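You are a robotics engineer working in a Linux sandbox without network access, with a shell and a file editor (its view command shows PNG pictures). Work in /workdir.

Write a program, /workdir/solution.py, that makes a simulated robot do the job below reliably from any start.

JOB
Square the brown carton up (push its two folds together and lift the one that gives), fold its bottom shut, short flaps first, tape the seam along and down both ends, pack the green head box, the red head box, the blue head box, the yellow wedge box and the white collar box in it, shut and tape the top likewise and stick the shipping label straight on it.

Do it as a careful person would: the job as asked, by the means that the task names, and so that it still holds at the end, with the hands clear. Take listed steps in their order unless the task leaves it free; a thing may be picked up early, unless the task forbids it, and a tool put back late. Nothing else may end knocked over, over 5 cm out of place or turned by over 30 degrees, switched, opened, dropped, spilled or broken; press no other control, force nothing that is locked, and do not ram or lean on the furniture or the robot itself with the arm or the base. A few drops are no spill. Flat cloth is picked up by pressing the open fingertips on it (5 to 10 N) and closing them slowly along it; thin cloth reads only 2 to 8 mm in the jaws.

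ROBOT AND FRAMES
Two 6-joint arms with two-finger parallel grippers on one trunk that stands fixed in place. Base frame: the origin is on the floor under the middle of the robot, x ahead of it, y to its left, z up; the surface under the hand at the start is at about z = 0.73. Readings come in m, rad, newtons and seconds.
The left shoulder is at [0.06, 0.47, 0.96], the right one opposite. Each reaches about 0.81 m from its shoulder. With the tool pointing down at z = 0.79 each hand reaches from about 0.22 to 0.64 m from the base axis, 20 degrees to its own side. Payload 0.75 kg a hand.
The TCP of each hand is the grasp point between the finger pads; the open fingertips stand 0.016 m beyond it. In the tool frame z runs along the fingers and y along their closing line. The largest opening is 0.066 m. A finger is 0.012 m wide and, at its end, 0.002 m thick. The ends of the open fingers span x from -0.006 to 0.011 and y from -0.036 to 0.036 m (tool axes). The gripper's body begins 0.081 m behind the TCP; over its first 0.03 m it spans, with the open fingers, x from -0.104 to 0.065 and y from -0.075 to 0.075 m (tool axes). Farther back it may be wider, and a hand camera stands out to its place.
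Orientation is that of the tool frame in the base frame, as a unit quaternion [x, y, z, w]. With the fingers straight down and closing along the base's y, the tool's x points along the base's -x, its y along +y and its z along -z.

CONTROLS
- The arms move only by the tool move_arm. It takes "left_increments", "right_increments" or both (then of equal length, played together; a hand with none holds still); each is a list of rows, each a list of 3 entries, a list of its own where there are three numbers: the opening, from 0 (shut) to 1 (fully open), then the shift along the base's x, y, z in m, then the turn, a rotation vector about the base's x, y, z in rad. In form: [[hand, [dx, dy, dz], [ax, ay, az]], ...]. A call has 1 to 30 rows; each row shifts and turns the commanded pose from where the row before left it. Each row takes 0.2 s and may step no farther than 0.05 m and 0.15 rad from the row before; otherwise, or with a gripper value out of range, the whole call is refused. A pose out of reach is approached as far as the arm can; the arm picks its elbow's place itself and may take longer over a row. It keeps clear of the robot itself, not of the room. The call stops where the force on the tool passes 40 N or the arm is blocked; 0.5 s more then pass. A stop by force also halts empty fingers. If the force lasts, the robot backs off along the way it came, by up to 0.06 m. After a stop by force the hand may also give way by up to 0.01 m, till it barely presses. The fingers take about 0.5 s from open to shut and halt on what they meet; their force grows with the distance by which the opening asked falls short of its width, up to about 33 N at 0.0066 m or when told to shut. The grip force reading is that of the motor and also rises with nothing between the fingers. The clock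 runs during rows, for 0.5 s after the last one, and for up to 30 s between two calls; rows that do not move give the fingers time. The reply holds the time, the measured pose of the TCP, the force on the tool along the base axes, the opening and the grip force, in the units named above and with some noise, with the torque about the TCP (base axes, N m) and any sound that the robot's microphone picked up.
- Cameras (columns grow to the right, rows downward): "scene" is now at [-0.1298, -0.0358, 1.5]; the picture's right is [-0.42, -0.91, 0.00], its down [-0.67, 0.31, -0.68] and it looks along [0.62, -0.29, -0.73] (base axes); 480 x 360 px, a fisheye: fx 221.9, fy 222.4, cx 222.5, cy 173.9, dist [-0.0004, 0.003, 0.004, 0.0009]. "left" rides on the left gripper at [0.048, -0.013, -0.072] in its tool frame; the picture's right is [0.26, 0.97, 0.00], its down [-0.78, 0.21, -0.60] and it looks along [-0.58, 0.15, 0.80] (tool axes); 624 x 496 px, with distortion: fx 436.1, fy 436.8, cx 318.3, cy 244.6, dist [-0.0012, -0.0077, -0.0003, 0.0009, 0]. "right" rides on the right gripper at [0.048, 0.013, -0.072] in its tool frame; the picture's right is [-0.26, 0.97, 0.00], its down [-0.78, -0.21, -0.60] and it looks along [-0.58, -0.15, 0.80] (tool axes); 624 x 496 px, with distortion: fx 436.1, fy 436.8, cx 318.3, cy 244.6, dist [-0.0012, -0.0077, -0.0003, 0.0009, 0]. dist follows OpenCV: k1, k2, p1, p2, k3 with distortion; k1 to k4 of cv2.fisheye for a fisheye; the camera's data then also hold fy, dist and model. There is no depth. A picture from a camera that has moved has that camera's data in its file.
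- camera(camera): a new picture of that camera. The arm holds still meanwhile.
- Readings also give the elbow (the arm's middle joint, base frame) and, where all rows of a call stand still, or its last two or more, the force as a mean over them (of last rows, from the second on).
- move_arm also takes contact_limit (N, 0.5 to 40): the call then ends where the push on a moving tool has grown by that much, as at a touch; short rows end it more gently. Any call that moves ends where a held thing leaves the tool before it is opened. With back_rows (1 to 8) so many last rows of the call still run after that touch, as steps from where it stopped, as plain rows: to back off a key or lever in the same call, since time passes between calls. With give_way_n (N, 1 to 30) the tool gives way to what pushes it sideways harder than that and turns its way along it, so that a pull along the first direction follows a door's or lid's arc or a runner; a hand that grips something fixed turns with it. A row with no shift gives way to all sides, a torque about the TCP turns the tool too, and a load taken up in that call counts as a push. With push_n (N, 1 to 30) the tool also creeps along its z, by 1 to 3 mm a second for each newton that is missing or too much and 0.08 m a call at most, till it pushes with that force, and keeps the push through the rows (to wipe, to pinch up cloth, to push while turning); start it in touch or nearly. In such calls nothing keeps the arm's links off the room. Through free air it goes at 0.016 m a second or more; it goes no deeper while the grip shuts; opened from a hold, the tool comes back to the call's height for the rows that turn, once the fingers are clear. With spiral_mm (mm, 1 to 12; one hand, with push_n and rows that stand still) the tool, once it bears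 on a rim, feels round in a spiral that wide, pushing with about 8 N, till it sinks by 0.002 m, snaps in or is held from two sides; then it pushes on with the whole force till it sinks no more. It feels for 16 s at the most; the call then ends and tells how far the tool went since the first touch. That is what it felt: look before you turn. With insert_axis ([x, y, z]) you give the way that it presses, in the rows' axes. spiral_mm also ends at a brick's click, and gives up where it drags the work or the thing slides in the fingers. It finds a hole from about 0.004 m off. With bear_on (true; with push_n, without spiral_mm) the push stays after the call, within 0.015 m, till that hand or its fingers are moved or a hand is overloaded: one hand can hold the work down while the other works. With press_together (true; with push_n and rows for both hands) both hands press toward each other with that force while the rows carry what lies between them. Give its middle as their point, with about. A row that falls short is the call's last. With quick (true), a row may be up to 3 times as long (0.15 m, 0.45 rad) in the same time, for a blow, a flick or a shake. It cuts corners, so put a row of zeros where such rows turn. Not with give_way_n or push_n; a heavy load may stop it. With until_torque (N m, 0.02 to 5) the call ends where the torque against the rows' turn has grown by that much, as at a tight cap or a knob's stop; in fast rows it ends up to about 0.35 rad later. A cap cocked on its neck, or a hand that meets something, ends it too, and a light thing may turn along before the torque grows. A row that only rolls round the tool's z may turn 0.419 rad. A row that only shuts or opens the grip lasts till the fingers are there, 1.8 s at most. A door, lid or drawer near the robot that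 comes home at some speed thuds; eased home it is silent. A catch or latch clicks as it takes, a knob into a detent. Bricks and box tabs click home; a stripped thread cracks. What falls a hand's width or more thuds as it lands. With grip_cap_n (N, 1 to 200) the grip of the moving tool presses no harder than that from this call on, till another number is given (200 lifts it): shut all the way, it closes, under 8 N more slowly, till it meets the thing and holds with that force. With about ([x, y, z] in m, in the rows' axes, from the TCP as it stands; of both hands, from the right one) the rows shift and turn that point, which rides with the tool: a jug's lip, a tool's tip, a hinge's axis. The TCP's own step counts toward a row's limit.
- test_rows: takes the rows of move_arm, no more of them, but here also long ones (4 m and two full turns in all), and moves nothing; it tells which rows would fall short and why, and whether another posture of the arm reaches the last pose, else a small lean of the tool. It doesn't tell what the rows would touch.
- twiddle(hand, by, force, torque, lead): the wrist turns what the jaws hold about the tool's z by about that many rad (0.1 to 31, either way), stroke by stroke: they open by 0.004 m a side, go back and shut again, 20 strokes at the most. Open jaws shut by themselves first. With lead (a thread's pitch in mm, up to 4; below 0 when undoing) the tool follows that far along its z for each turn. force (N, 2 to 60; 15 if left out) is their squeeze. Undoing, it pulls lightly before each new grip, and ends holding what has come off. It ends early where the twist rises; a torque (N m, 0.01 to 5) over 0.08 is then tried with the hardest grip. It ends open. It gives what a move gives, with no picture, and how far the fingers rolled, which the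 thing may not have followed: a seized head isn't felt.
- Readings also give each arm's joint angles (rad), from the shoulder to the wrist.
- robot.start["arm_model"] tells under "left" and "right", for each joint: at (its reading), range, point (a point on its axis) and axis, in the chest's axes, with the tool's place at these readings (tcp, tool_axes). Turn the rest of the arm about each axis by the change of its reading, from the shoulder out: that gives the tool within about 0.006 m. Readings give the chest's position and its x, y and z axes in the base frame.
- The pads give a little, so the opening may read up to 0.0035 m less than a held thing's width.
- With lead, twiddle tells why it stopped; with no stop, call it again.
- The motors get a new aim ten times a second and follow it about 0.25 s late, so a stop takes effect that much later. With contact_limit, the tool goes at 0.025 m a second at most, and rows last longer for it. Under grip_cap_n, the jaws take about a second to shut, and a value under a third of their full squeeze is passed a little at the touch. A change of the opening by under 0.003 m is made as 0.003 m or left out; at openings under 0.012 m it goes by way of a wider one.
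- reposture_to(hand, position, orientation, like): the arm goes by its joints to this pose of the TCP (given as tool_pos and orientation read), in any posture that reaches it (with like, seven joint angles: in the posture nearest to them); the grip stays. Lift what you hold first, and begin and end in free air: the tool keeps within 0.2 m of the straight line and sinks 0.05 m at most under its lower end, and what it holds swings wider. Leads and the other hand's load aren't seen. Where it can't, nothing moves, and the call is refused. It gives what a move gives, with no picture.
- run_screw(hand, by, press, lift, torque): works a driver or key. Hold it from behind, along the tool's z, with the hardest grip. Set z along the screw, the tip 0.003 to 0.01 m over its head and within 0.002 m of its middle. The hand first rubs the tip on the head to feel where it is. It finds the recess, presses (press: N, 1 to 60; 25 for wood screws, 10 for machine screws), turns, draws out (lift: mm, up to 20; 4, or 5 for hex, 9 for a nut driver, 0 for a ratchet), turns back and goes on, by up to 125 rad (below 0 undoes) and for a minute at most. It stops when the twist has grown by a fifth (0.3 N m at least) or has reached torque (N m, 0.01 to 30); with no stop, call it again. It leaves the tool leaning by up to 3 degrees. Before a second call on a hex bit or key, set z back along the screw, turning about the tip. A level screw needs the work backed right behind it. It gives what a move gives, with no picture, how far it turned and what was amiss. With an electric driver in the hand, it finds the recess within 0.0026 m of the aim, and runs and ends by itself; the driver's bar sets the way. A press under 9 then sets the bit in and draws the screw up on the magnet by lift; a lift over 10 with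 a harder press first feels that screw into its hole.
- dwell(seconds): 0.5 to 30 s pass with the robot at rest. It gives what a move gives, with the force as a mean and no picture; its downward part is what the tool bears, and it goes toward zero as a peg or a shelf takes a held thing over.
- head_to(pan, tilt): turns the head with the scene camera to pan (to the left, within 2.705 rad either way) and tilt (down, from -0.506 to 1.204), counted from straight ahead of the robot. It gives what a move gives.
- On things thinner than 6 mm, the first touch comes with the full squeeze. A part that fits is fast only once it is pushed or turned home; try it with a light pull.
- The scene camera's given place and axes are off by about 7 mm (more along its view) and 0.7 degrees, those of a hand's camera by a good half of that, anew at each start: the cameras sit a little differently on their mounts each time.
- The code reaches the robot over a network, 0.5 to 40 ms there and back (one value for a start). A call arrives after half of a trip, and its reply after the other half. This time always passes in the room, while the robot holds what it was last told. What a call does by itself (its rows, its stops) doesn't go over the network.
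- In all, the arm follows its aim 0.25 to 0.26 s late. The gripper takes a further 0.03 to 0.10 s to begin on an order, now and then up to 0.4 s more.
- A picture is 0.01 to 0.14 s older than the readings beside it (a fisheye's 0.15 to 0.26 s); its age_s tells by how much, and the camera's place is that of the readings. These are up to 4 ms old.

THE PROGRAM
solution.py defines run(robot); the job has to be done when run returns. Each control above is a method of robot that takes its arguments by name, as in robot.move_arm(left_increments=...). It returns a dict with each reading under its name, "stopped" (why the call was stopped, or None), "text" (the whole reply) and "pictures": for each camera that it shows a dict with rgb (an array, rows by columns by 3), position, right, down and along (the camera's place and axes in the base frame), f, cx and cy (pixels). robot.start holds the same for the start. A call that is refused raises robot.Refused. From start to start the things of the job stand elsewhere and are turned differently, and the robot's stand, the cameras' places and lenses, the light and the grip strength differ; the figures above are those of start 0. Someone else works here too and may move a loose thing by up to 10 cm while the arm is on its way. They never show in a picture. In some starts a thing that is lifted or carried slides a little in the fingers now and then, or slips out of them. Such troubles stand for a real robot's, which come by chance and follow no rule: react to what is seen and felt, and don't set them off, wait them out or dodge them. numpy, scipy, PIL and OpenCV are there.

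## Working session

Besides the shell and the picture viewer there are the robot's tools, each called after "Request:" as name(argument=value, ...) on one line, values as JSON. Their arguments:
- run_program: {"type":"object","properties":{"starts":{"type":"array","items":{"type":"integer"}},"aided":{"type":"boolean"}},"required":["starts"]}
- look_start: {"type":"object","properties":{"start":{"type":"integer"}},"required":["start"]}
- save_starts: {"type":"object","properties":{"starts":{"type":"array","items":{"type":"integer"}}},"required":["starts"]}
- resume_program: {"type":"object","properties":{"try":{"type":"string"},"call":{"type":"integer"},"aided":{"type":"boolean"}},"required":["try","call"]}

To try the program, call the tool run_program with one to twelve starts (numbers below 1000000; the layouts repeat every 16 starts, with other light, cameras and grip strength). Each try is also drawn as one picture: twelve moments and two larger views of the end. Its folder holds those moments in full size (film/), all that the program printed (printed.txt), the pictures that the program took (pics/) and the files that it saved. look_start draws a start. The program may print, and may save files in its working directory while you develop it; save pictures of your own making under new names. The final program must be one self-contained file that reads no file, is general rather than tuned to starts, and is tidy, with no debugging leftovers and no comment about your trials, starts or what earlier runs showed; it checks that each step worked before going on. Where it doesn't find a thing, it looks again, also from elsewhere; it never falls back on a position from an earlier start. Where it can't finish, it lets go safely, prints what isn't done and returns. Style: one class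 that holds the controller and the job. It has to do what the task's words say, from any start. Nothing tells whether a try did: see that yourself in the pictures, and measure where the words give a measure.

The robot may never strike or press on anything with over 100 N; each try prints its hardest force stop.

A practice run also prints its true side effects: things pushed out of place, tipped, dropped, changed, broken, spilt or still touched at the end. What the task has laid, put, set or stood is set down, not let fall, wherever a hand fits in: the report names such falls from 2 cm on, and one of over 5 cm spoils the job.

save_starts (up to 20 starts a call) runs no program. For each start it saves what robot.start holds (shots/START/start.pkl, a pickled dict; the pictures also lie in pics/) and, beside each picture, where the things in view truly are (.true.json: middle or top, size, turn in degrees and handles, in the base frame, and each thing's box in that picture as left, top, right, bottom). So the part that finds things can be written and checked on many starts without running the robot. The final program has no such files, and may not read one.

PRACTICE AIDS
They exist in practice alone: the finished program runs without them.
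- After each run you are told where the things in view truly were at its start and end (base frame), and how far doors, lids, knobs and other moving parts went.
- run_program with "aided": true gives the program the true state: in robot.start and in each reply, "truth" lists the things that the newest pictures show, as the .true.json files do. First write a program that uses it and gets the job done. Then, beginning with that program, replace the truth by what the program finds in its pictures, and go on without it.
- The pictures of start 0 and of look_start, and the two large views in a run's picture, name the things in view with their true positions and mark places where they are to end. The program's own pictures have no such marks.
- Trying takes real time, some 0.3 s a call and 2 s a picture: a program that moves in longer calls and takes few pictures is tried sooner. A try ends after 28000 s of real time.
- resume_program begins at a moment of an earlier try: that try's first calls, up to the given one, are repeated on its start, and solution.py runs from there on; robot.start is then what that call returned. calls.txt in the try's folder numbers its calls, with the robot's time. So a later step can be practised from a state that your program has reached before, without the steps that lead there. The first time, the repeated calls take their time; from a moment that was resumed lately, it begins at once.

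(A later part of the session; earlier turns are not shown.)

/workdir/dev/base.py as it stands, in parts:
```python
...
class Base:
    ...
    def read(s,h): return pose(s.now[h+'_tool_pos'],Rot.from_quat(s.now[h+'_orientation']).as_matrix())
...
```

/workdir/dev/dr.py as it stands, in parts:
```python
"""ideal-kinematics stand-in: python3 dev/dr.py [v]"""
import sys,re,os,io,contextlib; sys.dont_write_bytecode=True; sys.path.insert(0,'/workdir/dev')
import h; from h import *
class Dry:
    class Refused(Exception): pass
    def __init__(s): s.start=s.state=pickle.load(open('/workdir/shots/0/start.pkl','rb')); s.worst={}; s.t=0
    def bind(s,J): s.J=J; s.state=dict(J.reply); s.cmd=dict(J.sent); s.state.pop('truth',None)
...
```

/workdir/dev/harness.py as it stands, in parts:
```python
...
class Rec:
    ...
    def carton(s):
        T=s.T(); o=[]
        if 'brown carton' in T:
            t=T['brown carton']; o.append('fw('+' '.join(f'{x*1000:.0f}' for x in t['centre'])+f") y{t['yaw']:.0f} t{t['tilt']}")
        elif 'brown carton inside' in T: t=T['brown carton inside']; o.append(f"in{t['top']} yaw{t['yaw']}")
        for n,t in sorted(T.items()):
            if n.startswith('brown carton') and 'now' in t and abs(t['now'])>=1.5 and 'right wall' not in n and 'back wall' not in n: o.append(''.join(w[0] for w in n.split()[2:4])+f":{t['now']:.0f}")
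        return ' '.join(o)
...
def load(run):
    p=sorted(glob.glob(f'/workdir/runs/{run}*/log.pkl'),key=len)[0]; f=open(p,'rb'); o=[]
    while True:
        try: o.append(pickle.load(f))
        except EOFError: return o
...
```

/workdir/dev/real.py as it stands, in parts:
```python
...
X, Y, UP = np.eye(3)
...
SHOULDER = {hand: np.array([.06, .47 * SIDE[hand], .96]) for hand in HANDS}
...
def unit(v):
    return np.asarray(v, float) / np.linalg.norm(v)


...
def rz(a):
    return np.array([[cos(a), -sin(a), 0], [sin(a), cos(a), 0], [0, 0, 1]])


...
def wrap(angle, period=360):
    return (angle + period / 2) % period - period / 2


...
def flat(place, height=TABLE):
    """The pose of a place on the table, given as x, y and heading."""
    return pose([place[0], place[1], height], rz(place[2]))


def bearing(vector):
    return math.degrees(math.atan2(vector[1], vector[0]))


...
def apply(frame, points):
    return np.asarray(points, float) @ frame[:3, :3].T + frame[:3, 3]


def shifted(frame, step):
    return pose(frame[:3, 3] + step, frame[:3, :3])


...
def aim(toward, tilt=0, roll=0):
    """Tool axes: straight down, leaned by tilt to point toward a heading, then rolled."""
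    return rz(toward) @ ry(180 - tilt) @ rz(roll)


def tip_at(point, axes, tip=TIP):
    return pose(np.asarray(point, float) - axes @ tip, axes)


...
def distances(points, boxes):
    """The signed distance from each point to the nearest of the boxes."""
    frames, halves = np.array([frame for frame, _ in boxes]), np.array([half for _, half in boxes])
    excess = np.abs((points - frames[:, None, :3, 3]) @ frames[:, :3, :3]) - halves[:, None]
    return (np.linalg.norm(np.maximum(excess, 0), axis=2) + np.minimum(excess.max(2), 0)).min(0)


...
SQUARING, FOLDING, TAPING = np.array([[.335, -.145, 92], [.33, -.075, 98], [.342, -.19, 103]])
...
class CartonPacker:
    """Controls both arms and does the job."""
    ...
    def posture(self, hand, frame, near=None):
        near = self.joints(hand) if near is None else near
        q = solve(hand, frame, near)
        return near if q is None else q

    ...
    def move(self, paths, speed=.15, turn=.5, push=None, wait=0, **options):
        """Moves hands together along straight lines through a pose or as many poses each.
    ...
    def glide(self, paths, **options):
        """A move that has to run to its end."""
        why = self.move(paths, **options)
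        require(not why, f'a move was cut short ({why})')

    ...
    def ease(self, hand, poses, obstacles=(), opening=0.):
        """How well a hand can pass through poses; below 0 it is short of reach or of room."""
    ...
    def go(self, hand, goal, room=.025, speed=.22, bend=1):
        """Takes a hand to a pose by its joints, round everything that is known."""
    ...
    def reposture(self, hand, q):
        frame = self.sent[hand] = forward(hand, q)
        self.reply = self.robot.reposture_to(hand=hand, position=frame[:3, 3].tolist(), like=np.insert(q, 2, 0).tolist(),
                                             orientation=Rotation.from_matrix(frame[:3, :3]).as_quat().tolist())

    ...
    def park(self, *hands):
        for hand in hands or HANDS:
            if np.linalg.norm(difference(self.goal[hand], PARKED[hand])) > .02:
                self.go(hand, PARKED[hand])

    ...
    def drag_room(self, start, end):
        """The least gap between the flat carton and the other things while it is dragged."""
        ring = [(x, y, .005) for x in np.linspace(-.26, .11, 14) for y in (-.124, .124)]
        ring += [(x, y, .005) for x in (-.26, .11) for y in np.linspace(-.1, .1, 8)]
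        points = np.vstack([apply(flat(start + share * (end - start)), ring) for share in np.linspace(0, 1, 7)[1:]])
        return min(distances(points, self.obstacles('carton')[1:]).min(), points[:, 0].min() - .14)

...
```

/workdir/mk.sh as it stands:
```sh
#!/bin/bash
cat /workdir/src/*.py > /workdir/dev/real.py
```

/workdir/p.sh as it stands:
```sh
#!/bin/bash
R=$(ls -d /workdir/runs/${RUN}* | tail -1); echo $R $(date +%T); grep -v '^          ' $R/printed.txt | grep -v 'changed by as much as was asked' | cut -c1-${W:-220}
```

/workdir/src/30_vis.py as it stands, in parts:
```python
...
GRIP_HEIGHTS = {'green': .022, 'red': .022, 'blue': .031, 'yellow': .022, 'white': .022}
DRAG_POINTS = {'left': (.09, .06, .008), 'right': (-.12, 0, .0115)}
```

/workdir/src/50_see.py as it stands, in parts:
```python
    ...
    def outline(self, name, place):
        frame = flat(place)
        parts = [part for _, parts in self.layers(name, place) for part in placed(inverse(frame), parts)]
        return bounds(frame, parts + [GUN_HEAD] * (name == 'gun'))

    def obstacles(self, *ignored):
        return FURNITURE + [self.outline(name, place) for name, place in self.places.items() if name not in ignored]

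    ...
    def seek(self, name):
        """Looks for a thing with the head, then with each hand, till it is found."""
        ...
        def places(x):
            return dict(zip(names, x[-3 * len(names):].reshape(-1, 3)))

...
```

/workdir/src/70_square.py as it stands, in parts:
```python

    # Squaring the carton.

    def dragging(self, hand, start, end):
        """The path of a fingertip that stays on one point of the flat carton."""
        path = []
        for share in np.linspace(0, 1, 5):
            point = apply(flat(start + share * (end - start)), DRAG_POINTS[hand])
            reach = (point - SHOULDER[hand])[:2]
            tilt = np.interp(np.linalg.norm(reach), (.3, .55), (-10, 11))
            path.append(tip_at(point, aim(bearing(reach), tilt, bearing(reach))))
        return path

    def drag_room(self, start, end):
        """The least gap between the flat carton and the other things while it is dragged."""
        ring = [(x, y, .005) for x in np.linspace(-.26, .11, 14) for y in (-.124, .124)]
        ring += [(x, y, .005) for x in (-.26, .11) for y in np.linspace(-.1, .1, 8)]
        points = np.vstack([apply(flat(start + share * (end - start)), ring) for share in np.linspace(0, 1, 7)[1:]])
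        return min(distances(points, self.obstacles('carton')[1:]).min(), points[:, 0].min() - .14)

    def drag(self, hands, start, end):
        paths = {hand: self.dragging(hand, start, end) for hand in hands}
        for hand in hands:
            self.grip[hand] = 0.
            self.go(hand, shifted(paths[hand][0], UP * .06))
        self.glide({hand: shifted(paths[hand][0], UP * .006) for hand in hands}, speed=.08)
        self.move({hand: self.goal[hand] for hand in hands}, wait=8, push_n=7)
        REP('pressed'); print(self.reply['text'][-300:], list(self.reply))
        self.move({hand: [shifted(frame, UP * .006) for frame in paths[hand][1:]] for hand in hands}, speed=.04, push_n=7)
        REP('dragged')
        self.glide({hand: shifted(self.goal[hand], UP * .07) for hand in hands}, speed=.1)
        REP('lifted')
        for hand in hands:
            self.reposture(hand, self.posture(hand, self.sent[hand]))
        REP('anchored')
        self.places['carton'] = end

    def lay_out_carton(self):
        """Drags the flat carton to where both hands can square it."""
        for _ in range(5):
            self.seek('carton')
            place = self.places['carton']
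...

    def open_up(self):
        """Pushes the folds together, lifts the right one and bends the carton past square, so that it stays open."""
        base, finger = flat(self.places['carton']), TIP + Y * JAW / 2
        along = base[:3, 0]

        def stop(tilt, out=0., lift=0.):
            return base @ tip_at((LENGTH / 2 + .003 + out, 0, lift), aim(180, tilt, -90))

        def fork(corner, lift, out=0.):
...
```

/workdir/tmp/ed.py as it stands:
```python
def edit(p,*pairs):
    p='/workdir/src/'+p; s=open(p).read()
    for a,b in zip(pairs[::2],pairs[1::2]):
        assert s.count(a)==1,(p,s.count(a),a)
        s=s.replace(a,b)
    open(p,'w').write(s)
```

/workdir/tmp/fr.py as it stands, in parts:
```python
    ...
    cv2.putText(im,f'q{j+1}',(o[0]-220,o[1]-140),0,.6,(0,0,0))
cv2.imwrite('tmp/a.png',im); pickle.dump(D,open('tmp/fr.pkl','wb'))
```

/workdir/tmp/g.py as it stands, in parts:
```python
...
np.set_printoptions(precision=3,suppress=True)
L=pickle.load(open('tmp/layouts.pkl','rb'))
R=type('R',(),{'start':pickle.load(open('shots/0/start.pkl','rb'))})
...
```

```bash
cd /workdir; ./p.sh
```

```text
/workdir/runs/058_start4 14:02:32
95 refind carton scene True 391 -288 62 err ?
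98 pressed L(295 548 1027) e(-1 -2 -6) F(1 0 0) w59 R(336 -396 744) e(0 -1 -4) F(2 0 6) w0 | true(364 -356 738 h63 c2 t1) t[? ? 0 0] err(-8 1 -1 h-1) est c2 [0 0 0 0]
: [0.297, 0.394, 0.0, 2.215, -0.068, 0.637, 0.255]
right_elbow: [0.2231, -0.42, 1.2139]
right joints allow a turn about the tool's z of: [2.793, -3.316]
chest position: [-0.0002, 0.0001, 0.9599]
chest axes: [[1.0, 0.0, 0.0001], [0.0, 1.0, -0.0001], [-0.0001, 0.0001, 1.0]]
head pan, tilt: [-0.4, 1.0] ['stopped', 'text', 'time_s', 'left_tool_pos', 'left_orientation', 'left_wrist_force', 'left_mean force', 'left_torque', 'left_width', 'left_grip_force', 'left_joint angles', 'left_elbow', 'ri
99 dragged L(295 548 1027) e(-1 -2 -6) F(1 1 -0) w59 R(316 -282 743) e(1 -7 -4) F(-2 -6 9) w0 | true(340 -285 737 h45 c2 t0) t[? ? 0 -0] err(16 -70 -0 h17) est c2 [0 0 0 0]
100 lifted L(295 548 1027) e(-1 -2 -6) F(0 -1 -0) w59 R(313 -277 809) e(-2 -2 -8) F(-0 -1 -2) w0 | true(340 -285 737 h45 c2 t0) t[? ? 0 -0] err(16 -70 -0 h17) est c2 [0 0 0 0]
101 anchored L(295 548 1027) e(-1 -2 -6) F(2 -0 -0) w59 R(315 -276 817) e(0 -1 -1) F(2 -2 -2) w0 | true(340 -285 737 h45 c2 t0) t[? ? 0 -0] err(16 -70 -0 h17) est c2 [0 0 0 0]
102 refind carton scene True 387 -232 44 err ?
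105 pressed L(295 548 1027) e(-1 -2 -6) F(0 0 0) w59 R(301 -317 743) e(-1 -1 -4) F(0 1 6) w0 | true(340 -285 737 h45 c2 t0) t[? ? 0 -0] err(-7 1 -1 h-1) est c2 [0 0 0 0]
s: [0.597, 0.4, 0.0, 2.206, -0.068, 0.649, 0.548]
right_elbow: [0.2019, -0.3731, 1.213]
right joints allow a turn about the tool's z of: [2.443, -3.491]
chest position: [-0.0002, 0.0001, 0.9599]
chest axes: [[1.0, 0.0, 0.0001], [0.0, 1.0, -0.0001], [-0.0001, 0.0001, 1.0]]
head pan, tilt: [-0.4, 1.0] ['stopped', 'text', 'time_s', 'left_tool_pos', 'left_orientation', 'left_wrist_force', 'left_mean force', 'left_torque', 'left_width', 'left_grip_force', 'left_joint angles', 'left_elbow', 'ri
106 dragged L(295 548 1027) e(-1 -2 -6) F(0 0 1) w59 R(362 -178 741) e(1 -3 -6) F(-2 -5 4) w0 | true(336 -243 737 h33 c2 t0) t[? ? 0 -1] err(-2 -41 -0 h11) est c2 [0 0 0 0]
107 lifted L(295 548 1027) e(-1 -2 -6) F(-0 1 0) w59 R(362 -176 808) e(1 -1 -9) F(0 -0 -3) w0 | true(336 -243 737 h33 c2 t0) t[? ? 0 -1] err(-2 -41 -0 h11) est c2 [0 0 0 0]
108 anchored L(295 548 1027) e(-1 -2 -6) F(0 -0 0) w59 R(362 -176 817) e(1 -1 -0) F(0 1 -2) w0 | true(336 -243 737 h33 c2 t0) t[? ? 0 -1] err(-2 -41 -0 h11) est c2 [0 0 0 0]
109 refind carton scene True 393 -201 32 err ?
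112 pressed L(295 548 1027) e(-1 -2 -6) F(0 0 0) w59 R(292 -268 743) e(-0 -2 -4) F(-0 -1 6) w0 | true(336 -243 737 h33 c2 t0) t[? ? 0 -1] err(-6 1 -0 h-1) est c2 [0 0 0 0]
: [0.747, 0.435, 0.0, 2.135, -0.068, 0.674, 0.7]
right_elbow: [0.1919, -0.3471, 1.2072]
right joints allow a turn about the tool's z of: [2.269, -3.665]
chest position: [-0.0002, 0.0001, 0.9599]
chest axes: [[1.0, 0.0, 0.0001], [0.0, 1.0, -0.0001], [-0.0001, 0.0001, 1.0]]
head pan, tilt: [-0.4, 1.0] ['stopped', 'text', 'time_s', 'left_tool_pos', 'left_orientation', 'left_wrist_force', 'left_mean force', 'left_torque', 'left_width', 'left_grip_force', 'left_joint angles', 'left_elbow', 'ri
113 dragged L(295 548 1028) e(-1 -2 -5) F(0 0 0) w59 R(353 -127 742) e(2 -1 -5) F(-4 -5 6) w0 | true(354 -145 737 h6 c2 t0) t[? ? 0 -0] err(-25 -96 -0 h26) est c2 [0 0 0 0]
114 lifted L(295 548 1028) e(-1 -2 -5) F(0 0 0) w59 R(351 -127 807) e(-0 -1 -11) F(0 -1 -3) w0 | true(354 -145 737 h6 c2 t0) t[? ? 0 -0] err(-25 -96 -0 h26) est c2 [0 0 0 0]
115 anchored L(295 548 1028) e(-1 -2 -5) F(-0 0 -0) w59 R(352 -126 817) e(-0 -0 -1) F(0 -0 -3) w0 | true(354 -145 737 h6 c2 t0) t[? ? 0 -0] err(-25 -96 -0 h26) est c2 [0 0 0 0]
116 refind carton scene True 432 -103 18 err ?
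119 pressed L(295 548 1028) e(-1 -2 -5) F(-1 0 0) w59 R(318 -139 742) e(1 0 -6) F(1 -2 8) w0 | true(355 -145 737 h6 c2 t0) t[? ? 0 -0] err(6 19 -0 h12) est c2 [0 0 0 0]
nt angles: [0.935, 0.588, 0.0, 1.805, -0.063, 0.684, 0.888]
right_elbow: [0.1879, -0.2962, 1.177]
right joints allow a turn about the tool's z of: [2.094, -3.84]
chest position: [-0.0002, -0.0, 0.9599]
chest axes: [[1.0, 0.0, 0.0001], [0.0, 1.0, 0.0], [-0.0001, 0.0, 1.0]]
head pan, tilt: [-0.4, 1.0] ['stopped', 'text', 'time_s', 'left_tool_pos', 'left_orientation', 'left_wrist_force', 'left_mean force', 'left_torque', 'left_width', 'left_grip_force', 'left_joint angles', 'left_elbow', 'ri
120 dragged L(295 548 1028) e(-1 -2 -5) F(0 0 0) w59 R(343 -59 742) e(6 0 -6) F(-2 -5 6) w0 | true(373 -78 737 h175 c2 t0) t[0 ? ? -0] err(-12 -47 -0 h-158) est c2 [0 0 0 0]
121 lifted L(295 548 1028) e(-1 -2 -5) F(-0 -0 0) w59 R(339 -59 805) e(2 -0 -13) F(0 0 -3) w0 | true(372 -78 737 h175 c2 t0) t[0 ? ? -0] err(-12 -47 -0 h-158) est c2 [0 0 0 0]
122 anchored L(295 548 1028) e(-1 -1 -5) F(1 0 0) w59 R(338 -60 817) e(1 -1 -0) F(-0 0 -3) w0 | true(372 -78 737 h175 c2 t0) t[0 ? ? -0] err(-12 -47 -0 h-158) est c2 [0 0 0 0]
123 refind carton scene True 245 -64 174 err ?
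   [124] left hand  SHORT row 27 (row 27: the arm would meet the robot's body; short by 0.035 m and 0.087 rad)
FAILED RuntimeError('the left hand was stopped on its way (left hand out of reach, approached as far as the arm can)') ['run:6', 'square:1228', 'lay_out_carton:1170', 'drag:1149', 'go:797', 'send:814', 'require:562']
```

```bash
cd /workdir; cat > tmp/e1.py <<'E'
from ed import edit
edit('70_square.py','''    def dragging(self, hand, start, end):''','''    def dragging(self, hand, start, end, alone=False):''',
"DRAG_POINTS[hand])","DRAG_POINTS['alone' if alone else hand])",
"self.dragging(hand, start, end) for","self.dragging(hand, start, end, len(hands) == 1) for",
'''shifted(paths[hand][0], UP * .006) for hand in hands}, speed=.08)
        self.move({hand: self.goal[hand] for hand in hands}, wait=8, push_n=7)
        REP('pressed'); print(self.reply['text'][-300:], list(self.reply))
        self.move({hand: [shifted(frame, UP * .006) for frame in paths[hand][1:]] for hand in hands}, speed=.04, push_n=7)
''','''paths[hand][0] for hand in hands}, speed=.06)
        self.move({hand: self.goal[hand] for hand in hands}, wait=8, push_n=12)
        REP('pressed')
        self.move({hand: paths[hand][1:] for hand in hands}, speed=.04, push_n=12)
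''',"""        REP('lifted')
""","","""            self.reposture(hand, self.posture(hand, self.sent[hand]))
        REP('anchored')
""","""            self.reposture(hand, self.posture(hand, self.sent[hand]))
""")
edit('30_vis.py',"(.09, .06, .008), 'right': (-.12, 0, .0115)","(.09, .06, .011), 'right': (-.12, 0, .015), 'alone': (.05, 0, .012)")
E
cd tmp; python3 e1.py; cd ..; ./mk.sh; python3 dev/dr.py
```

```text
dry ok 40.4
```

Request:
resume_program(try="056_start4", call=94, aided=true)

```text
start 4: the program ran to its end; ended at 178 s after 9 calls; force stops 0; side effects: none; picture: runs/059_start4/film.png
truly, at the start (base frame, m): brown carton middle [0.398, -0.289, 0.732], turned -117.0 degrees; green head box middle [0.53, 0.081, 0.745], turned -59.0 degrees; brown carton inside top [0.361, -0.27, 0.808], turned -117.0 degrees; red head box middle [0.414, 0.121, 0.746], turned -84.0 degrees; blue head box middle [0.274, -0.026, 0.747], turned 46.0 degrees; yellow wedge box middle [0.453, -0.068, 0.745], turned 75.0 degrees; white collar box middle [0.43, 0.236, 0.744], turned 114.0 degrees; shipping label middle [0.58, -0.177, 0.805], turned -99.0 degrees; brown carton left wall middle [0.414, -0.258, 0.738], turned to 2.0 degrees (shut 90.0, open 0.0); brown carton left bottom flap middle [0.341, -0.22, 0.738], turned to 0.0 degrees (shut 90.0, open 0.0); brown carton front bottom flap middle [0.321, -0.25, 0.732], turned to 0.0 degrees (shut 90.0, open 0.0); brown carton left top flap middle [0.487, -0.295, 0.738], turned to 0.0 degrees (shut 90.0, open 0.0); brown carton front top flap middle [0.475, -0.328, 0.732], turned to 0.0 degrees (shut 90.0, open 0.0); brown carton back wall middle [0.33, -0.422, 0.741], turned to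 178.0 degrees (shut 90.0, open 0.0); brown carton back bottom flap middle [0.253, -0.383, 0.741], turned to 0.0 degrees (shut 90.0, open 0.0); brown carton back top flap middle [0.407, -0.462, 0.741], turned to 0.0 degrees (shut 90.0, open 0.0)
truly, at the end (base frame, m): brown carton middle [0.374, -0.164, 0.732], turned -136.0 degrees; green head box middle [0.532, 0.088, 0.745], turned -60.0 degrees; brown carton inside top [0.345, -0.134, 0.808], turned -136.0 degrees; red head box middle [0.333, 0.188, 0.746], turned -90.0 degrees; blue head box middle [0.256, 0.257, 0.747], turned 60.0 degrees; yellow wedge box middle [0.563, -0.362, 0.745], turned 61.0 degrees; white collar box middle [0.43, 0.236, 0.744], turned 114.0 degrees; shipping label middle [0.58, -0.177, 0.805], turned -99.0 degrees; brown carton left wall middle [0.399, -0.14, 0.738], turned to 2.0 degrees (shut 90.0, open 0.0); brown carton left bottom flap middle [0.342, -0.081, 0.738], turned to 0.0 degrees (shut 90.0, open 0.0); brown carton left top flap middle [0.457, -0.199, 0.738], turned to -0.1 degrees (shut 90.0, open 0.0); brown carton front bottom flap middle [0.314, -0.103, 0.732], turned to 0.1 degrees (shut 90.0, open 0.0); brown carton back wall middle [0.267, -0.269, 0.741], turned to 178.0 degrees (shut 90.0, open 0.0); brown carton back bottom flap middle [0.207, -0.207, 0.741], turned to 0.0 degrees (shut 90.0, open 0.0); brown carton back top flap middle [0.327, -0.331, 0.741], turned to 0.0 degrees (shut 90.0, open 0.0)
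truly, parts that move: brown carton left wall turns from 90 (shut) to 0 (open) degrees: 2 at the start, 2 to 2 on the way, 2 at the end; brown carton left bottom flap turns from 90 (shut) to 0 (open) degrees: 0 at the start, 0 to 0 on the way, 0 at the end; brown carton front bottom flap turns from 90 (shut) to 0 (open) degrees: 0 at the start, 0 to 0.1 on the way, 0.1 at the end; brown carton left top flap turns from 90 (shut) to 0 (open) degrees: 0 at the start, -0.1 to 0 on the way, -0.1 at the end; brown carton front top flap turns from 90 (shut) to 0 (open) degrees: 0 at the start, 0 to 0 on the way, 0 at the end; brown carton back wall turns from 90 (shut) to 0 (open) degrees: 178 at the start, 178 to 178 on the way, 178 at the end; brown carton back bottom flap turns from 90 (shut) to 0 (open) degrees: 0 at the start, 0 to 0 on the way, 0 at the end; brown carton back top flap turns from 90 (shut) to 0 (open) degrees: 0 at the start, 0 to 0 on the way, 0 at the end
95 refind carton scene True 391 -288 62 err ?
98 pressed L(295 548 1027) e(-1 -2 -6) F(1 0 0) w59 R(414 -246 739) e(-1 -2 -3) F(-2 -1 11) w0 | true(364 -356 736 h63 c2 t0) b[0 ? 0 0] err(-8 1 -0 h-1) est c2 [0 0 0 0]
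99 dragged L(295 548 1027) e(-1 -2 -6) F(1 1 -0) w59 R(408 -129 739) e(13 -5 -3) F(-1 -7 11) w0 | true(322 -217 736 h44 c2 t0) b[0 ? 0 0] err(34 -138 -0 h19) est c2 [0 0 0 0]
102 refind carton scene True 369 -164 43 err ?
   [103] left hand  SHORT row 21 (row 21: the arm would meet the other arm; short by 0.009 m and 0.017 rad)
FAILED RuntimeError('the left hand was stopped on its way (left hand out of reach, approached as far as the arm can)') ['run:6', 'square:1226', 'lay_out_carton:1168', 'drag:1149', 'go:797', 'send:814', 'require:562']
                                                                                                                                                                                                                                                                                                                                                                                                                                                                                                                                                                                                                                                                                                                                                                                                                                                                                                                                                                                                                                                                                                                                                                                                                                                                                                                                                                                                                                                                                                                                                            .
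```

```bash
cd /workdir; ./p.sh
```

```text
/workdir/runs/059_start4 14:04:33
95 refind carton scene True 391 -288 62 err ?
98 pressed L(295 548 1027) e(-1 -2 -6) F(1 0 0) w59 R(414 -246 739) e(-1 -2 -3) F(-2 -1 11) w0 | true(364 -356 736 h63 c2 t0) b[0 ? 0 0] err(-8 1 -0 h-1) est c2 [0 0 0 0]
99 dragged L(295 548 1027) e(-1 -2 -6) F(1 1 -0) w59 R(408 -129 739) e(13 -5 -3) F(-1 -7 11) w0 | true(322 -217 736 h44 c2 t0) b[0 ? 0 0] err(34 -138 -0 h19) est c2 [0 0 0 0]
102 refind carton scene True 369 -164 43 err ?
   [103] left hand  SHORT row 21 (row 21: the arm would meet the other arm; short by 0.009 m and 0.017 rad)
FAILED RuntimeError('the left hand was stopped on its way (left hand out of reach, approached as far as the arm can)') ['run:6', 'square:1226', 'lay_out_carton:1168', 'drag:1149', 'go:797', 'send:814', 'require:562']
```

```bash
cd /workdir; cat > tmp/dg.py <<'E'
import sys; sys.path.insert(0,'/workdir/dev')
from h import *
L=pickle.load(open('tmp/layouts.pkl','rb')); print(type(L),len(L)); x=L[0] if not isinstance(L,dict) else L[list(L)[0]]; print(type(x),len(x))
class Rb: start=pickle.load(open('shots/0/start.pkl','rb'))
J=CartonPacker(Rb)
W=[]
for n in range(16):
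    a,b=L[n][:2]; J.places=dict(b); p=b['carton']; p[2]=wrap(p[2]-90,180)+90
    print(n,p,'label',b['label'],'gun',b['gun'],'left ease %.2f'%J.ease('left',J.dragging('left',p,SQUARING)),'room %.3f'%J.drag_room(p,SQUARING),'own %.3f'%J.drag_room(p,p))
    im=np.full((300,420,3),255,np.uint8); px=lambda P:np.int32([(.5-P[:,1])*320,(.8-P[:,0])*320+30]).T
    for k,pl in J.places.items():
        T,hf=J.outline(k,pl); cv2.polylines(im,[px(apply(T,np.array([[-1,-1,0],[1,-1,0],[1,1,0],[-1,1,0]])*hf))],True,(0,0,200) if k=='carton' else (0,0,0))
    T,hf=J.outline('carton',SQUARING); cv2.polylines(im,[px(apply(T,np.array([[-1,-1,0],[1,-1,0],[1,1,0],[-1,1,0]])*hf))],True,(200,200,0))
    cv2.polylines(im,[px(np.array([[.168,.6],[.168,-.6]]))],False,(150,150,150)); cv2.putText(im,str(n),(5,20),0,.6,(0,0,0)); W.append(im[40:270])
    cv2.putText(W[-1],str(n),(5,20),0,.6,(0,0,0))
cv2.imwrite('tmp/a.png',np.vstack([np.hstack(W[i:i+4]) for i in range(0,16,4)]))
E
python3 tmp/dg.py
```

```text
<class 'dict'> 16
<class 'tuple'> 2
0 [ 0.355 -0.14  90.   ] label [ 0.585 -0.045  0.   ] gun [ 0.32  -0.584 10.   ] left ease 0.25 room 0.053 own 0.049
1 [ 0.399 -0.112 99.   ] label [  0.575  -0.041 -20.   ] gun [ 0.302 -0.529  2.   ] left ease 0.26 room -0.004 own -0.005
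2 [ 0.359 -0.201 74.   ] label [  0.579  -0.057 -30.   ] gun [ 0.341 -0.662 22.   ] left ease 0.00 room 0.016 own 0.028
3 [ 0.301 -0.178 83.   ] label [  0.575  -0.07  -31.   ] gun [ 0.347 -0.628 -8.   ] left ease 0.21 room 0.018 own 0.006
4 [ 0.398 -0.289 63.   ] label [ 0.58  -0.177 -9.   ] gun [ 0.36  -0.709 22.   ] left ease -1.00 room -0.005 own 0.003
5 [  0.325  -0.204 114.   ] label [ 0.587 -0.112 20.   ] gun [ 0.4  -0.65 17.  ] left ease -0.15 room 0.032 own 0.027
6 [ 0.41  -0.281 63.   ] label [  0.619  -0.128 -39.   ] gun [ 0.34  -0.686  5.   ] left ease -1.00 room 0.021 own 0.032
7 [  0.413  -0.155 102.   ] label [ 0.59  -0.064 11.   ] gun [ 0.312 -0.588 -4.   ] left ease 0.07 room 0.021 own 0.010
8 [ 0.402 -0.188 91.   ] label [ 0.553 -0.187  2.   ] gun [ 0.336 -0.657 20.   ] left ease -0.05 room -0.005 own -0.005
9 [ 0.305 -0.14  90.   ] label [ 0.535 -0.045  0.   ] gun [ 0.27  -0.584 10.   ] left ease 0.26 room 0.021 own 0.041
10 [ 0.394 -0.142 70.   ] label [  0.571  -0.014 -36.   ] gun [  0.334  -0.561 -12.   ] left ease 0.17 room 0.008 own 0.008
11 [ 0.355 -0.19  90.   ] label [ 0.585 -0.095  0.   ] gun [ 0.32  -0.634 10.   ] left ease 0.07 room 0.053 own 0.049
12 [ 0.355 -0.14  90.   ] label [ 0.585 -0.045  0.   ] gun [ 0.32  -0.584 10.   ] left ease 0.25 room 0.053 own 0.049
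13 [ 0.355 -0.09  90.   ] label [0.585 0.005 0.   ] gun [ 0.32  -0.534 10.   ] left ease 0.26 room 0.026 own 0.049
14 [ 0.38  -0.224 88.   ] label [ 0.624 -0.118  1.   ] gun [ 0.36  -0.727 29.   ] left ease -1.00 room 0.018 own 0.006
15 [ 0.336 -0.104 88.   ] label [ 0.618  0.074 26.   ] gun [ 0.324 -0.538  9.   ] left ease 0.26 room 0.034 own 0.050
```

View /workdir/tmp/a.png

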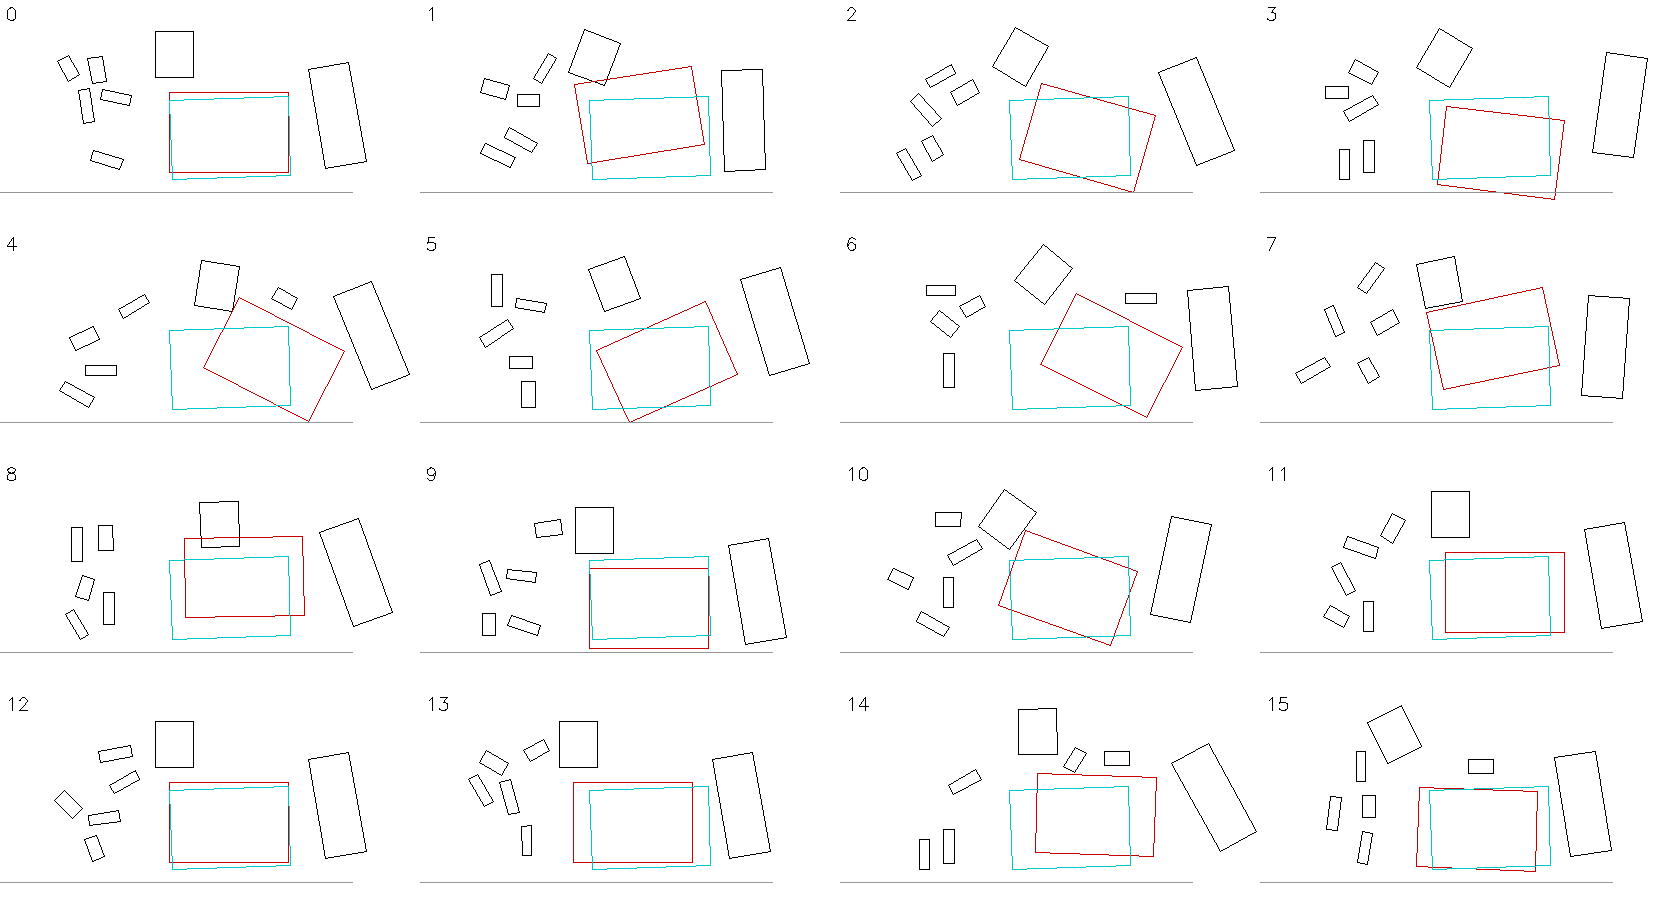

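```bash
cd /workdir; python3 - <<'E'
s=open('/workdir/src/70_square.py').read()
i=s.index('    def open_up(self)')
new='''
    # Squaring the carton.

    @staticmethod
    def dragging(hand, point, start, end):
        """The path of a fingertip that stays on one point of the flat carton."""
        path = []
        for share in np.linspace(0, 1, 5):
            spot = apply(flat(start + share * (end - start)), point)
            reach = (spot - SHOULDER[hand])[:2]
            tilt = np.interp(np.linalg.norm(reach), (.3, .55), (-10, 11))
            path.append(tip_at(spot, aim(bearing(reach), tilt, bearing(reach))))
        return path

    def drag(self, points, start, end):
        paths = {hand: self.dragging(hand, point, start, end) for hand, point in points.items()}
        for hand in paths:
            self.grip[hand] = 0.
            self.go(hand, shifted(paths[hand][0], UP * .06), room=.02)
        self.glide({hand: path[0] for hand, path in paths.items()}, speed=.06)
        if not self.move({hand: self.goal[hand] for hand in paths}, wait=8, push_n=11):
            self.move({hand: path[1:] for hand, path in paths.items()}, speed=.04, push_n=11)
        REP('dragged')
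        self.glide({hand: shifted(self.goal[hand], UP * .07) for hand in paths}, speed=.1)
        for hand in paths:
            self.reposture(hand, self.posture(hand, self.sent[hand]))
        self.places['carton'] = end

    def pulls(self, start):
        """Pulls of the right hand on the flat carton's left end, each with its cost and where the carton trails to."""
        ring = [(x, y, .005) for x in np.linspace(-.26, .11, 14) for y in (-.124, .124)]
        ring += [(x, y, .005) for x in (-.26, .11) for y in np.linspace(-.1, .1, 8)]
        others = self.obstacles('carton')[1:]
        for side, way, length in product((-.1, 0, .1), range(45, 181, 15), (.04, .08, .12)):
            point, step = np.array([.09, side, .011]), rz(way) @ X * length
            heading = start[2] + 130 * np.cross(rz(start[2]) @ unit(point + X * .075), step)[2]
            end = np.r_[(apply(flat(start), point) + step - rz(heading) @ point)[:2], heading]
            swept = np.vstack([apply(flat(start + share * (end - start)), ring) for share in (.25, .5, .75, 1)])
            room = min(distances(swept, others).min(), swept[:, 0].min() - .135, .015)
            if self.ease('right', self.dragging('right', point, start, end), others) > 0:
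                yield np.linalg.norm((end - SQUARING) * (1, 1, .004)) - 10 * room, point, end

    def lay_out_carton(self):
        """Drags the flat carton to where both hands can square it."""
        for _ in range(8):
            self.seek('carton')
            place = self.places['carton']
            place[2] = 90 + wrap(place[2] - 90)
            if np.linalg.norm((place - SQUARING) / (.012, .015, 4)) < 1.2:
                return
            if self.ease('left', self.dragging('left', DRAG_POINTS['left'], place, SQUARING)) > .05:
                self.drag(DRAG_POINTS, place, SQUARING)
            else:
                _, point, end = min(self.pulls(place), key=lambda pull: pull[0])
                print('pull',point,place,end)
                self.drag({'right': point}, place, end)
                self.park('right')
        raise RuntimeError('the flat carton could not be laid out')

'''
open('/workdir/src/70_square.py','w').write(new+s[i:])
E
sed -i "s/, 'alone': (.05, 0, .012)//" src/30_vis.py; ./mk.sh; cat > tmp/dg2.py <<'E'
import sys; sys.path.insert(0,'/workdir/dev')
from h import *
L=pickle.load(open('tmp/layouts.pkl','rb'))
class Rb: start=pickle.load(open('shots/0/start.pkl','rb'))
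J=CartonPacker(Rb)
for n in range(16):
    J.places=dict(L[n][1]); p=J.places['carton']; p[2]=wrap(p[2]-90,180)+90
    for k in range(5):
        if J.ease('left',J.dragging('left',DRAG_POINTS['left'],p,SQUARING))>.05: break
        c,pt,e=min(J.pulls(p),key=lambda x:x[0]); print(n,p,pt[1],e,round((np.linalg.norm((e - SQUARING) * (1, 1, .004))-c)/10,3)); p=e
E
python3 tmp/dg2.py;  python3 dev/dr.py
```

```text
2 [ 0.359 -0.201 74.   ] -0.1 [ 0.319 -0.127 89.189] 0.015
4 [ 0.398 -0.289 63.   ] 0.1 [ 0.31  -0.271 78.533] 0.002
4 [ 0.31  -0.271 78.533] -0.1 [ 0.324 -0.172 89.092] 0.015
5 [  0.325  -0.204 114.   ] 0.1 [ 0.341 -0.119 99.344] 0.015
6 [ 0.41  -0.281 63.   ] 0.0 [ 0.347 -0.204 77.804] 0.015
6 [ 0.347 -0.204 77.804] -0.1 [ 0.338 -0.144 86.649] 0.015
8 [ 0.402 -0.188 91.   ] 0.1 [ 0.34  -0.139 95.84 ] -0.005
14 [ 0.38  -0.224 88.   ] 0.0 [ 0.349 -0.155 93.499] 0.015
dry ok 40.4
```

Request:
resume_program(try="056_start4", call=94, aided=true)

```text
start 4: the program ran to its end; ended at 352 s after 109 calls; force stops 0; side effects: none; picture: runs/060_start4/film.png
truly, at the start (base frame, m): brown carton middle [0.398, -0.289, 0.732], turned -117.0 degrees; green head box middle [0.53, 0.081, 0.745], turned -59.0 degrees; brown carton inside top [0.361, -0.27, 0.808], turned -117.0 degrees; red head box middle [0.414, 0.121, 0.746], turned -84.0 degrees; blue head box middle [0.274, -0.026, 0.747], turned 46.0 degrees; yellow wedge box middle [0.453, -0.068, 0.745], turned 75.0 degrees; white collar box middle [0.43, 0.236, 0.744], turned 114.0 degrees; shipping label middle [0.58, -0.177, 0.805], turned -99.0 degrees; brown carton left wall middle [0.414, -0.258, 0.738], turned to 2.0 degrees (shut 90.0, open 0.0); brown carton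 left bottom flap middle [0.341, -0.22, 0.738], turned to 0.0 degrees (shut 90.0, open 0.0); brown carton front bottom flap middle [0.321, -0.25, 0.732], turned to 0.0 degrees (shut 90.0, open 0.0); brown carton left top flap middle [0.487, -0.295, 0.738], turned to 0.0 degrees (shut 90.0, open 0.0); brown carton front top flap middle [0.475, -0.328, 0.732], turned to 0.0 degrees (shut 90.0, open 0.0); brown carton back wall middle [0.33, -0.422, 0.741], turned to 178.0 degrees (shut 90.0, open 0.0); brown carton back bottom flap middle [0.253, -0.383, 0.741], turned to 0.0 degrees (shut 90.0, open 0.0); brown carton back top flap middle [0.407, -0.462, 0.741], turned to 0.0 degrees (shut 90.0, open 0.0)
truly, at the end (base frame, m): green head box middle [0.532, 0.088, 0.745], turned -60.0 degrees; brown carton inside top [0.309, -0.104, 0.808], turned -90.0 degrees; red head box middle [0.333, 0.189, 0.746], turned -90.0 degrees; blue head box middle [0.256, 0.257, 0.747], turned 60.0 degrees; yellow wedge box middle [0.563, -0.362, 0.745], turned 61.0 degrees; white collar box middle [0.43, 0.236, 0.744], turned 114.0 degrees; shipping label middle [0.58, -0.177, 0.805], turned -99.0 degrees; brown carton left bottom flap middle [0.269, -0.069, 0.738], turned to 0.3 degrees (shut 90.0, open 0.0); brown carton left wall middle [0.351, -0.068, 0.738], turned to 2.0 degrees (shut 90.0, open 0.0); brown carton back bottom flap middle [0.266, -0.254, 0.741], turned to 0.0 degrees (shut 90.0, open 0.0); brown carton back wall middle [0.352, -0.253, 0.741], turned to 178.0 degrees (shut 90.0, open 0.0); brown carton front bottom flap middle [0.265, -0.104, 0.732], turned to 0.0 degrees (shut 90.0, open 0.0); brown carton left top flap middle [0.434, -0.068, 0.738], turned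 to 0.2 degrees (shut 90.0, open 0.0); brown carton back top flap middle [0.438, -0.253, 0.741], turned to 0.0 degrees (shut 90.0, open 0.0); red tape gun middle [0.441, -0.658, 0.759], turned 22.0 degrees; label feeder middle [0.606, -0.181, 0.767], turned -99.0 degrees
truly, parts that move: brown carton left wall turns from 90 (shut) to 0 (open) degrees: 2 at the start, 2 to 2 on the way, 2 at the end; brown carton left bottom flap turns from 90 (shut) to 0 (open) degrees: 0 at the start, 0 to 0.4 on the way, 0.3 at the end; brown carton front bottom flap turns from 90 (shut) to 0 (open) degrees: 0 at the start, 0 to 0.1 on the way, 0 at the end; brown carton left top flap turns from 90 (shut) to 0 (open) degrees: 0 at the start, -0.4 to 0.4 on the way, 0.2 at the end; brown carton front top flap turns from 90 (shut) to 0 (open) degrees: 0 at the start, 0 to 0 on the way, 0 at the end; brown carton back wall turns from 90 (shut) to 0 (open) degrees: 178 at the start, 178 to 178 on the way, 178 at the end; brown carton back bottom flap turns from 90 (shut) to 0 (open) degrees: 0 at the start, 0 to 0 on the way, 0 at the end; brown carton back top flap turns from 90 (shut) to 0 (open) degrees: 0 at the start, 0 to 0 on the way, 0 at the end
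 13) F(0 -1 2) w0 R(256 -198 887) e(-2 11 5) F(-2 -2 -0) w66 | true(352 -178 737 h90 c2 t0) b[0 ? 0 0] err(-94 24 52 h-0) est c47 [0 -0 0 -0]
196 95 L(250 -1 743) e(-7 -10 13) F(0 -0 2) w0 R(255 -160 889) e(-3 10 6) F(-1 -3 1) w66 | true(352 -178 737 h90 c2 t0) b[0 ? 0 0] err(-94 24 52 h-0) est c47 [0 -0 0 -0]
198 left gone L(260 129 839) e(2 -1 9) F(2 -2 -2) w0 R(256 -160 878) e(-2 5 -2) F(-0 -0 1) w66 | true(352 -178 737 h90 c2 t0) b[0 ? 0 0] err(-94 24 52 h-0) est c47 [0 -0 0 -0]
199 135 L(259 130 839) e(1 0 9) F(2 -2 -3) w0 R(255 -76 833) e(-3 1 -4) F(-2 -4 0) w66 | true(352 -178 737 h90 c2 t0) b[0 ? 0 0] err(-94 24 52 h-0) est c47 [0 -0 0 -0]
200 max L(259 130 839) e(1 0 9) F(2 -1 -3) w0 R(247 -68 822) e(-11 5 -11) F(0 -1 1) w66 | true(352 -178 737 h90 c2 t0) b[0 ? 0 0] err(-94 24 52 h-0) est c47 [0 -0 0 -0]
203 see 0.95 true(352 -178 737 h90 c2 t0) b[0 ? 0 0] err(-95 24 53 h-0) est c48 [0 -0 -0 -0]
FAILED RuntimeError('the carton could not be squared') ['run:6', 'square:1240']
                                                                                                                                                                                                                                                                                                                                                                                                                                                                                                                                                                                                                                                                                                                                                                                                                                                                                                                                                                                                                                                                                                                                                                                                                                                                                                                                                                                                                                                          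                                                                                                  .
```

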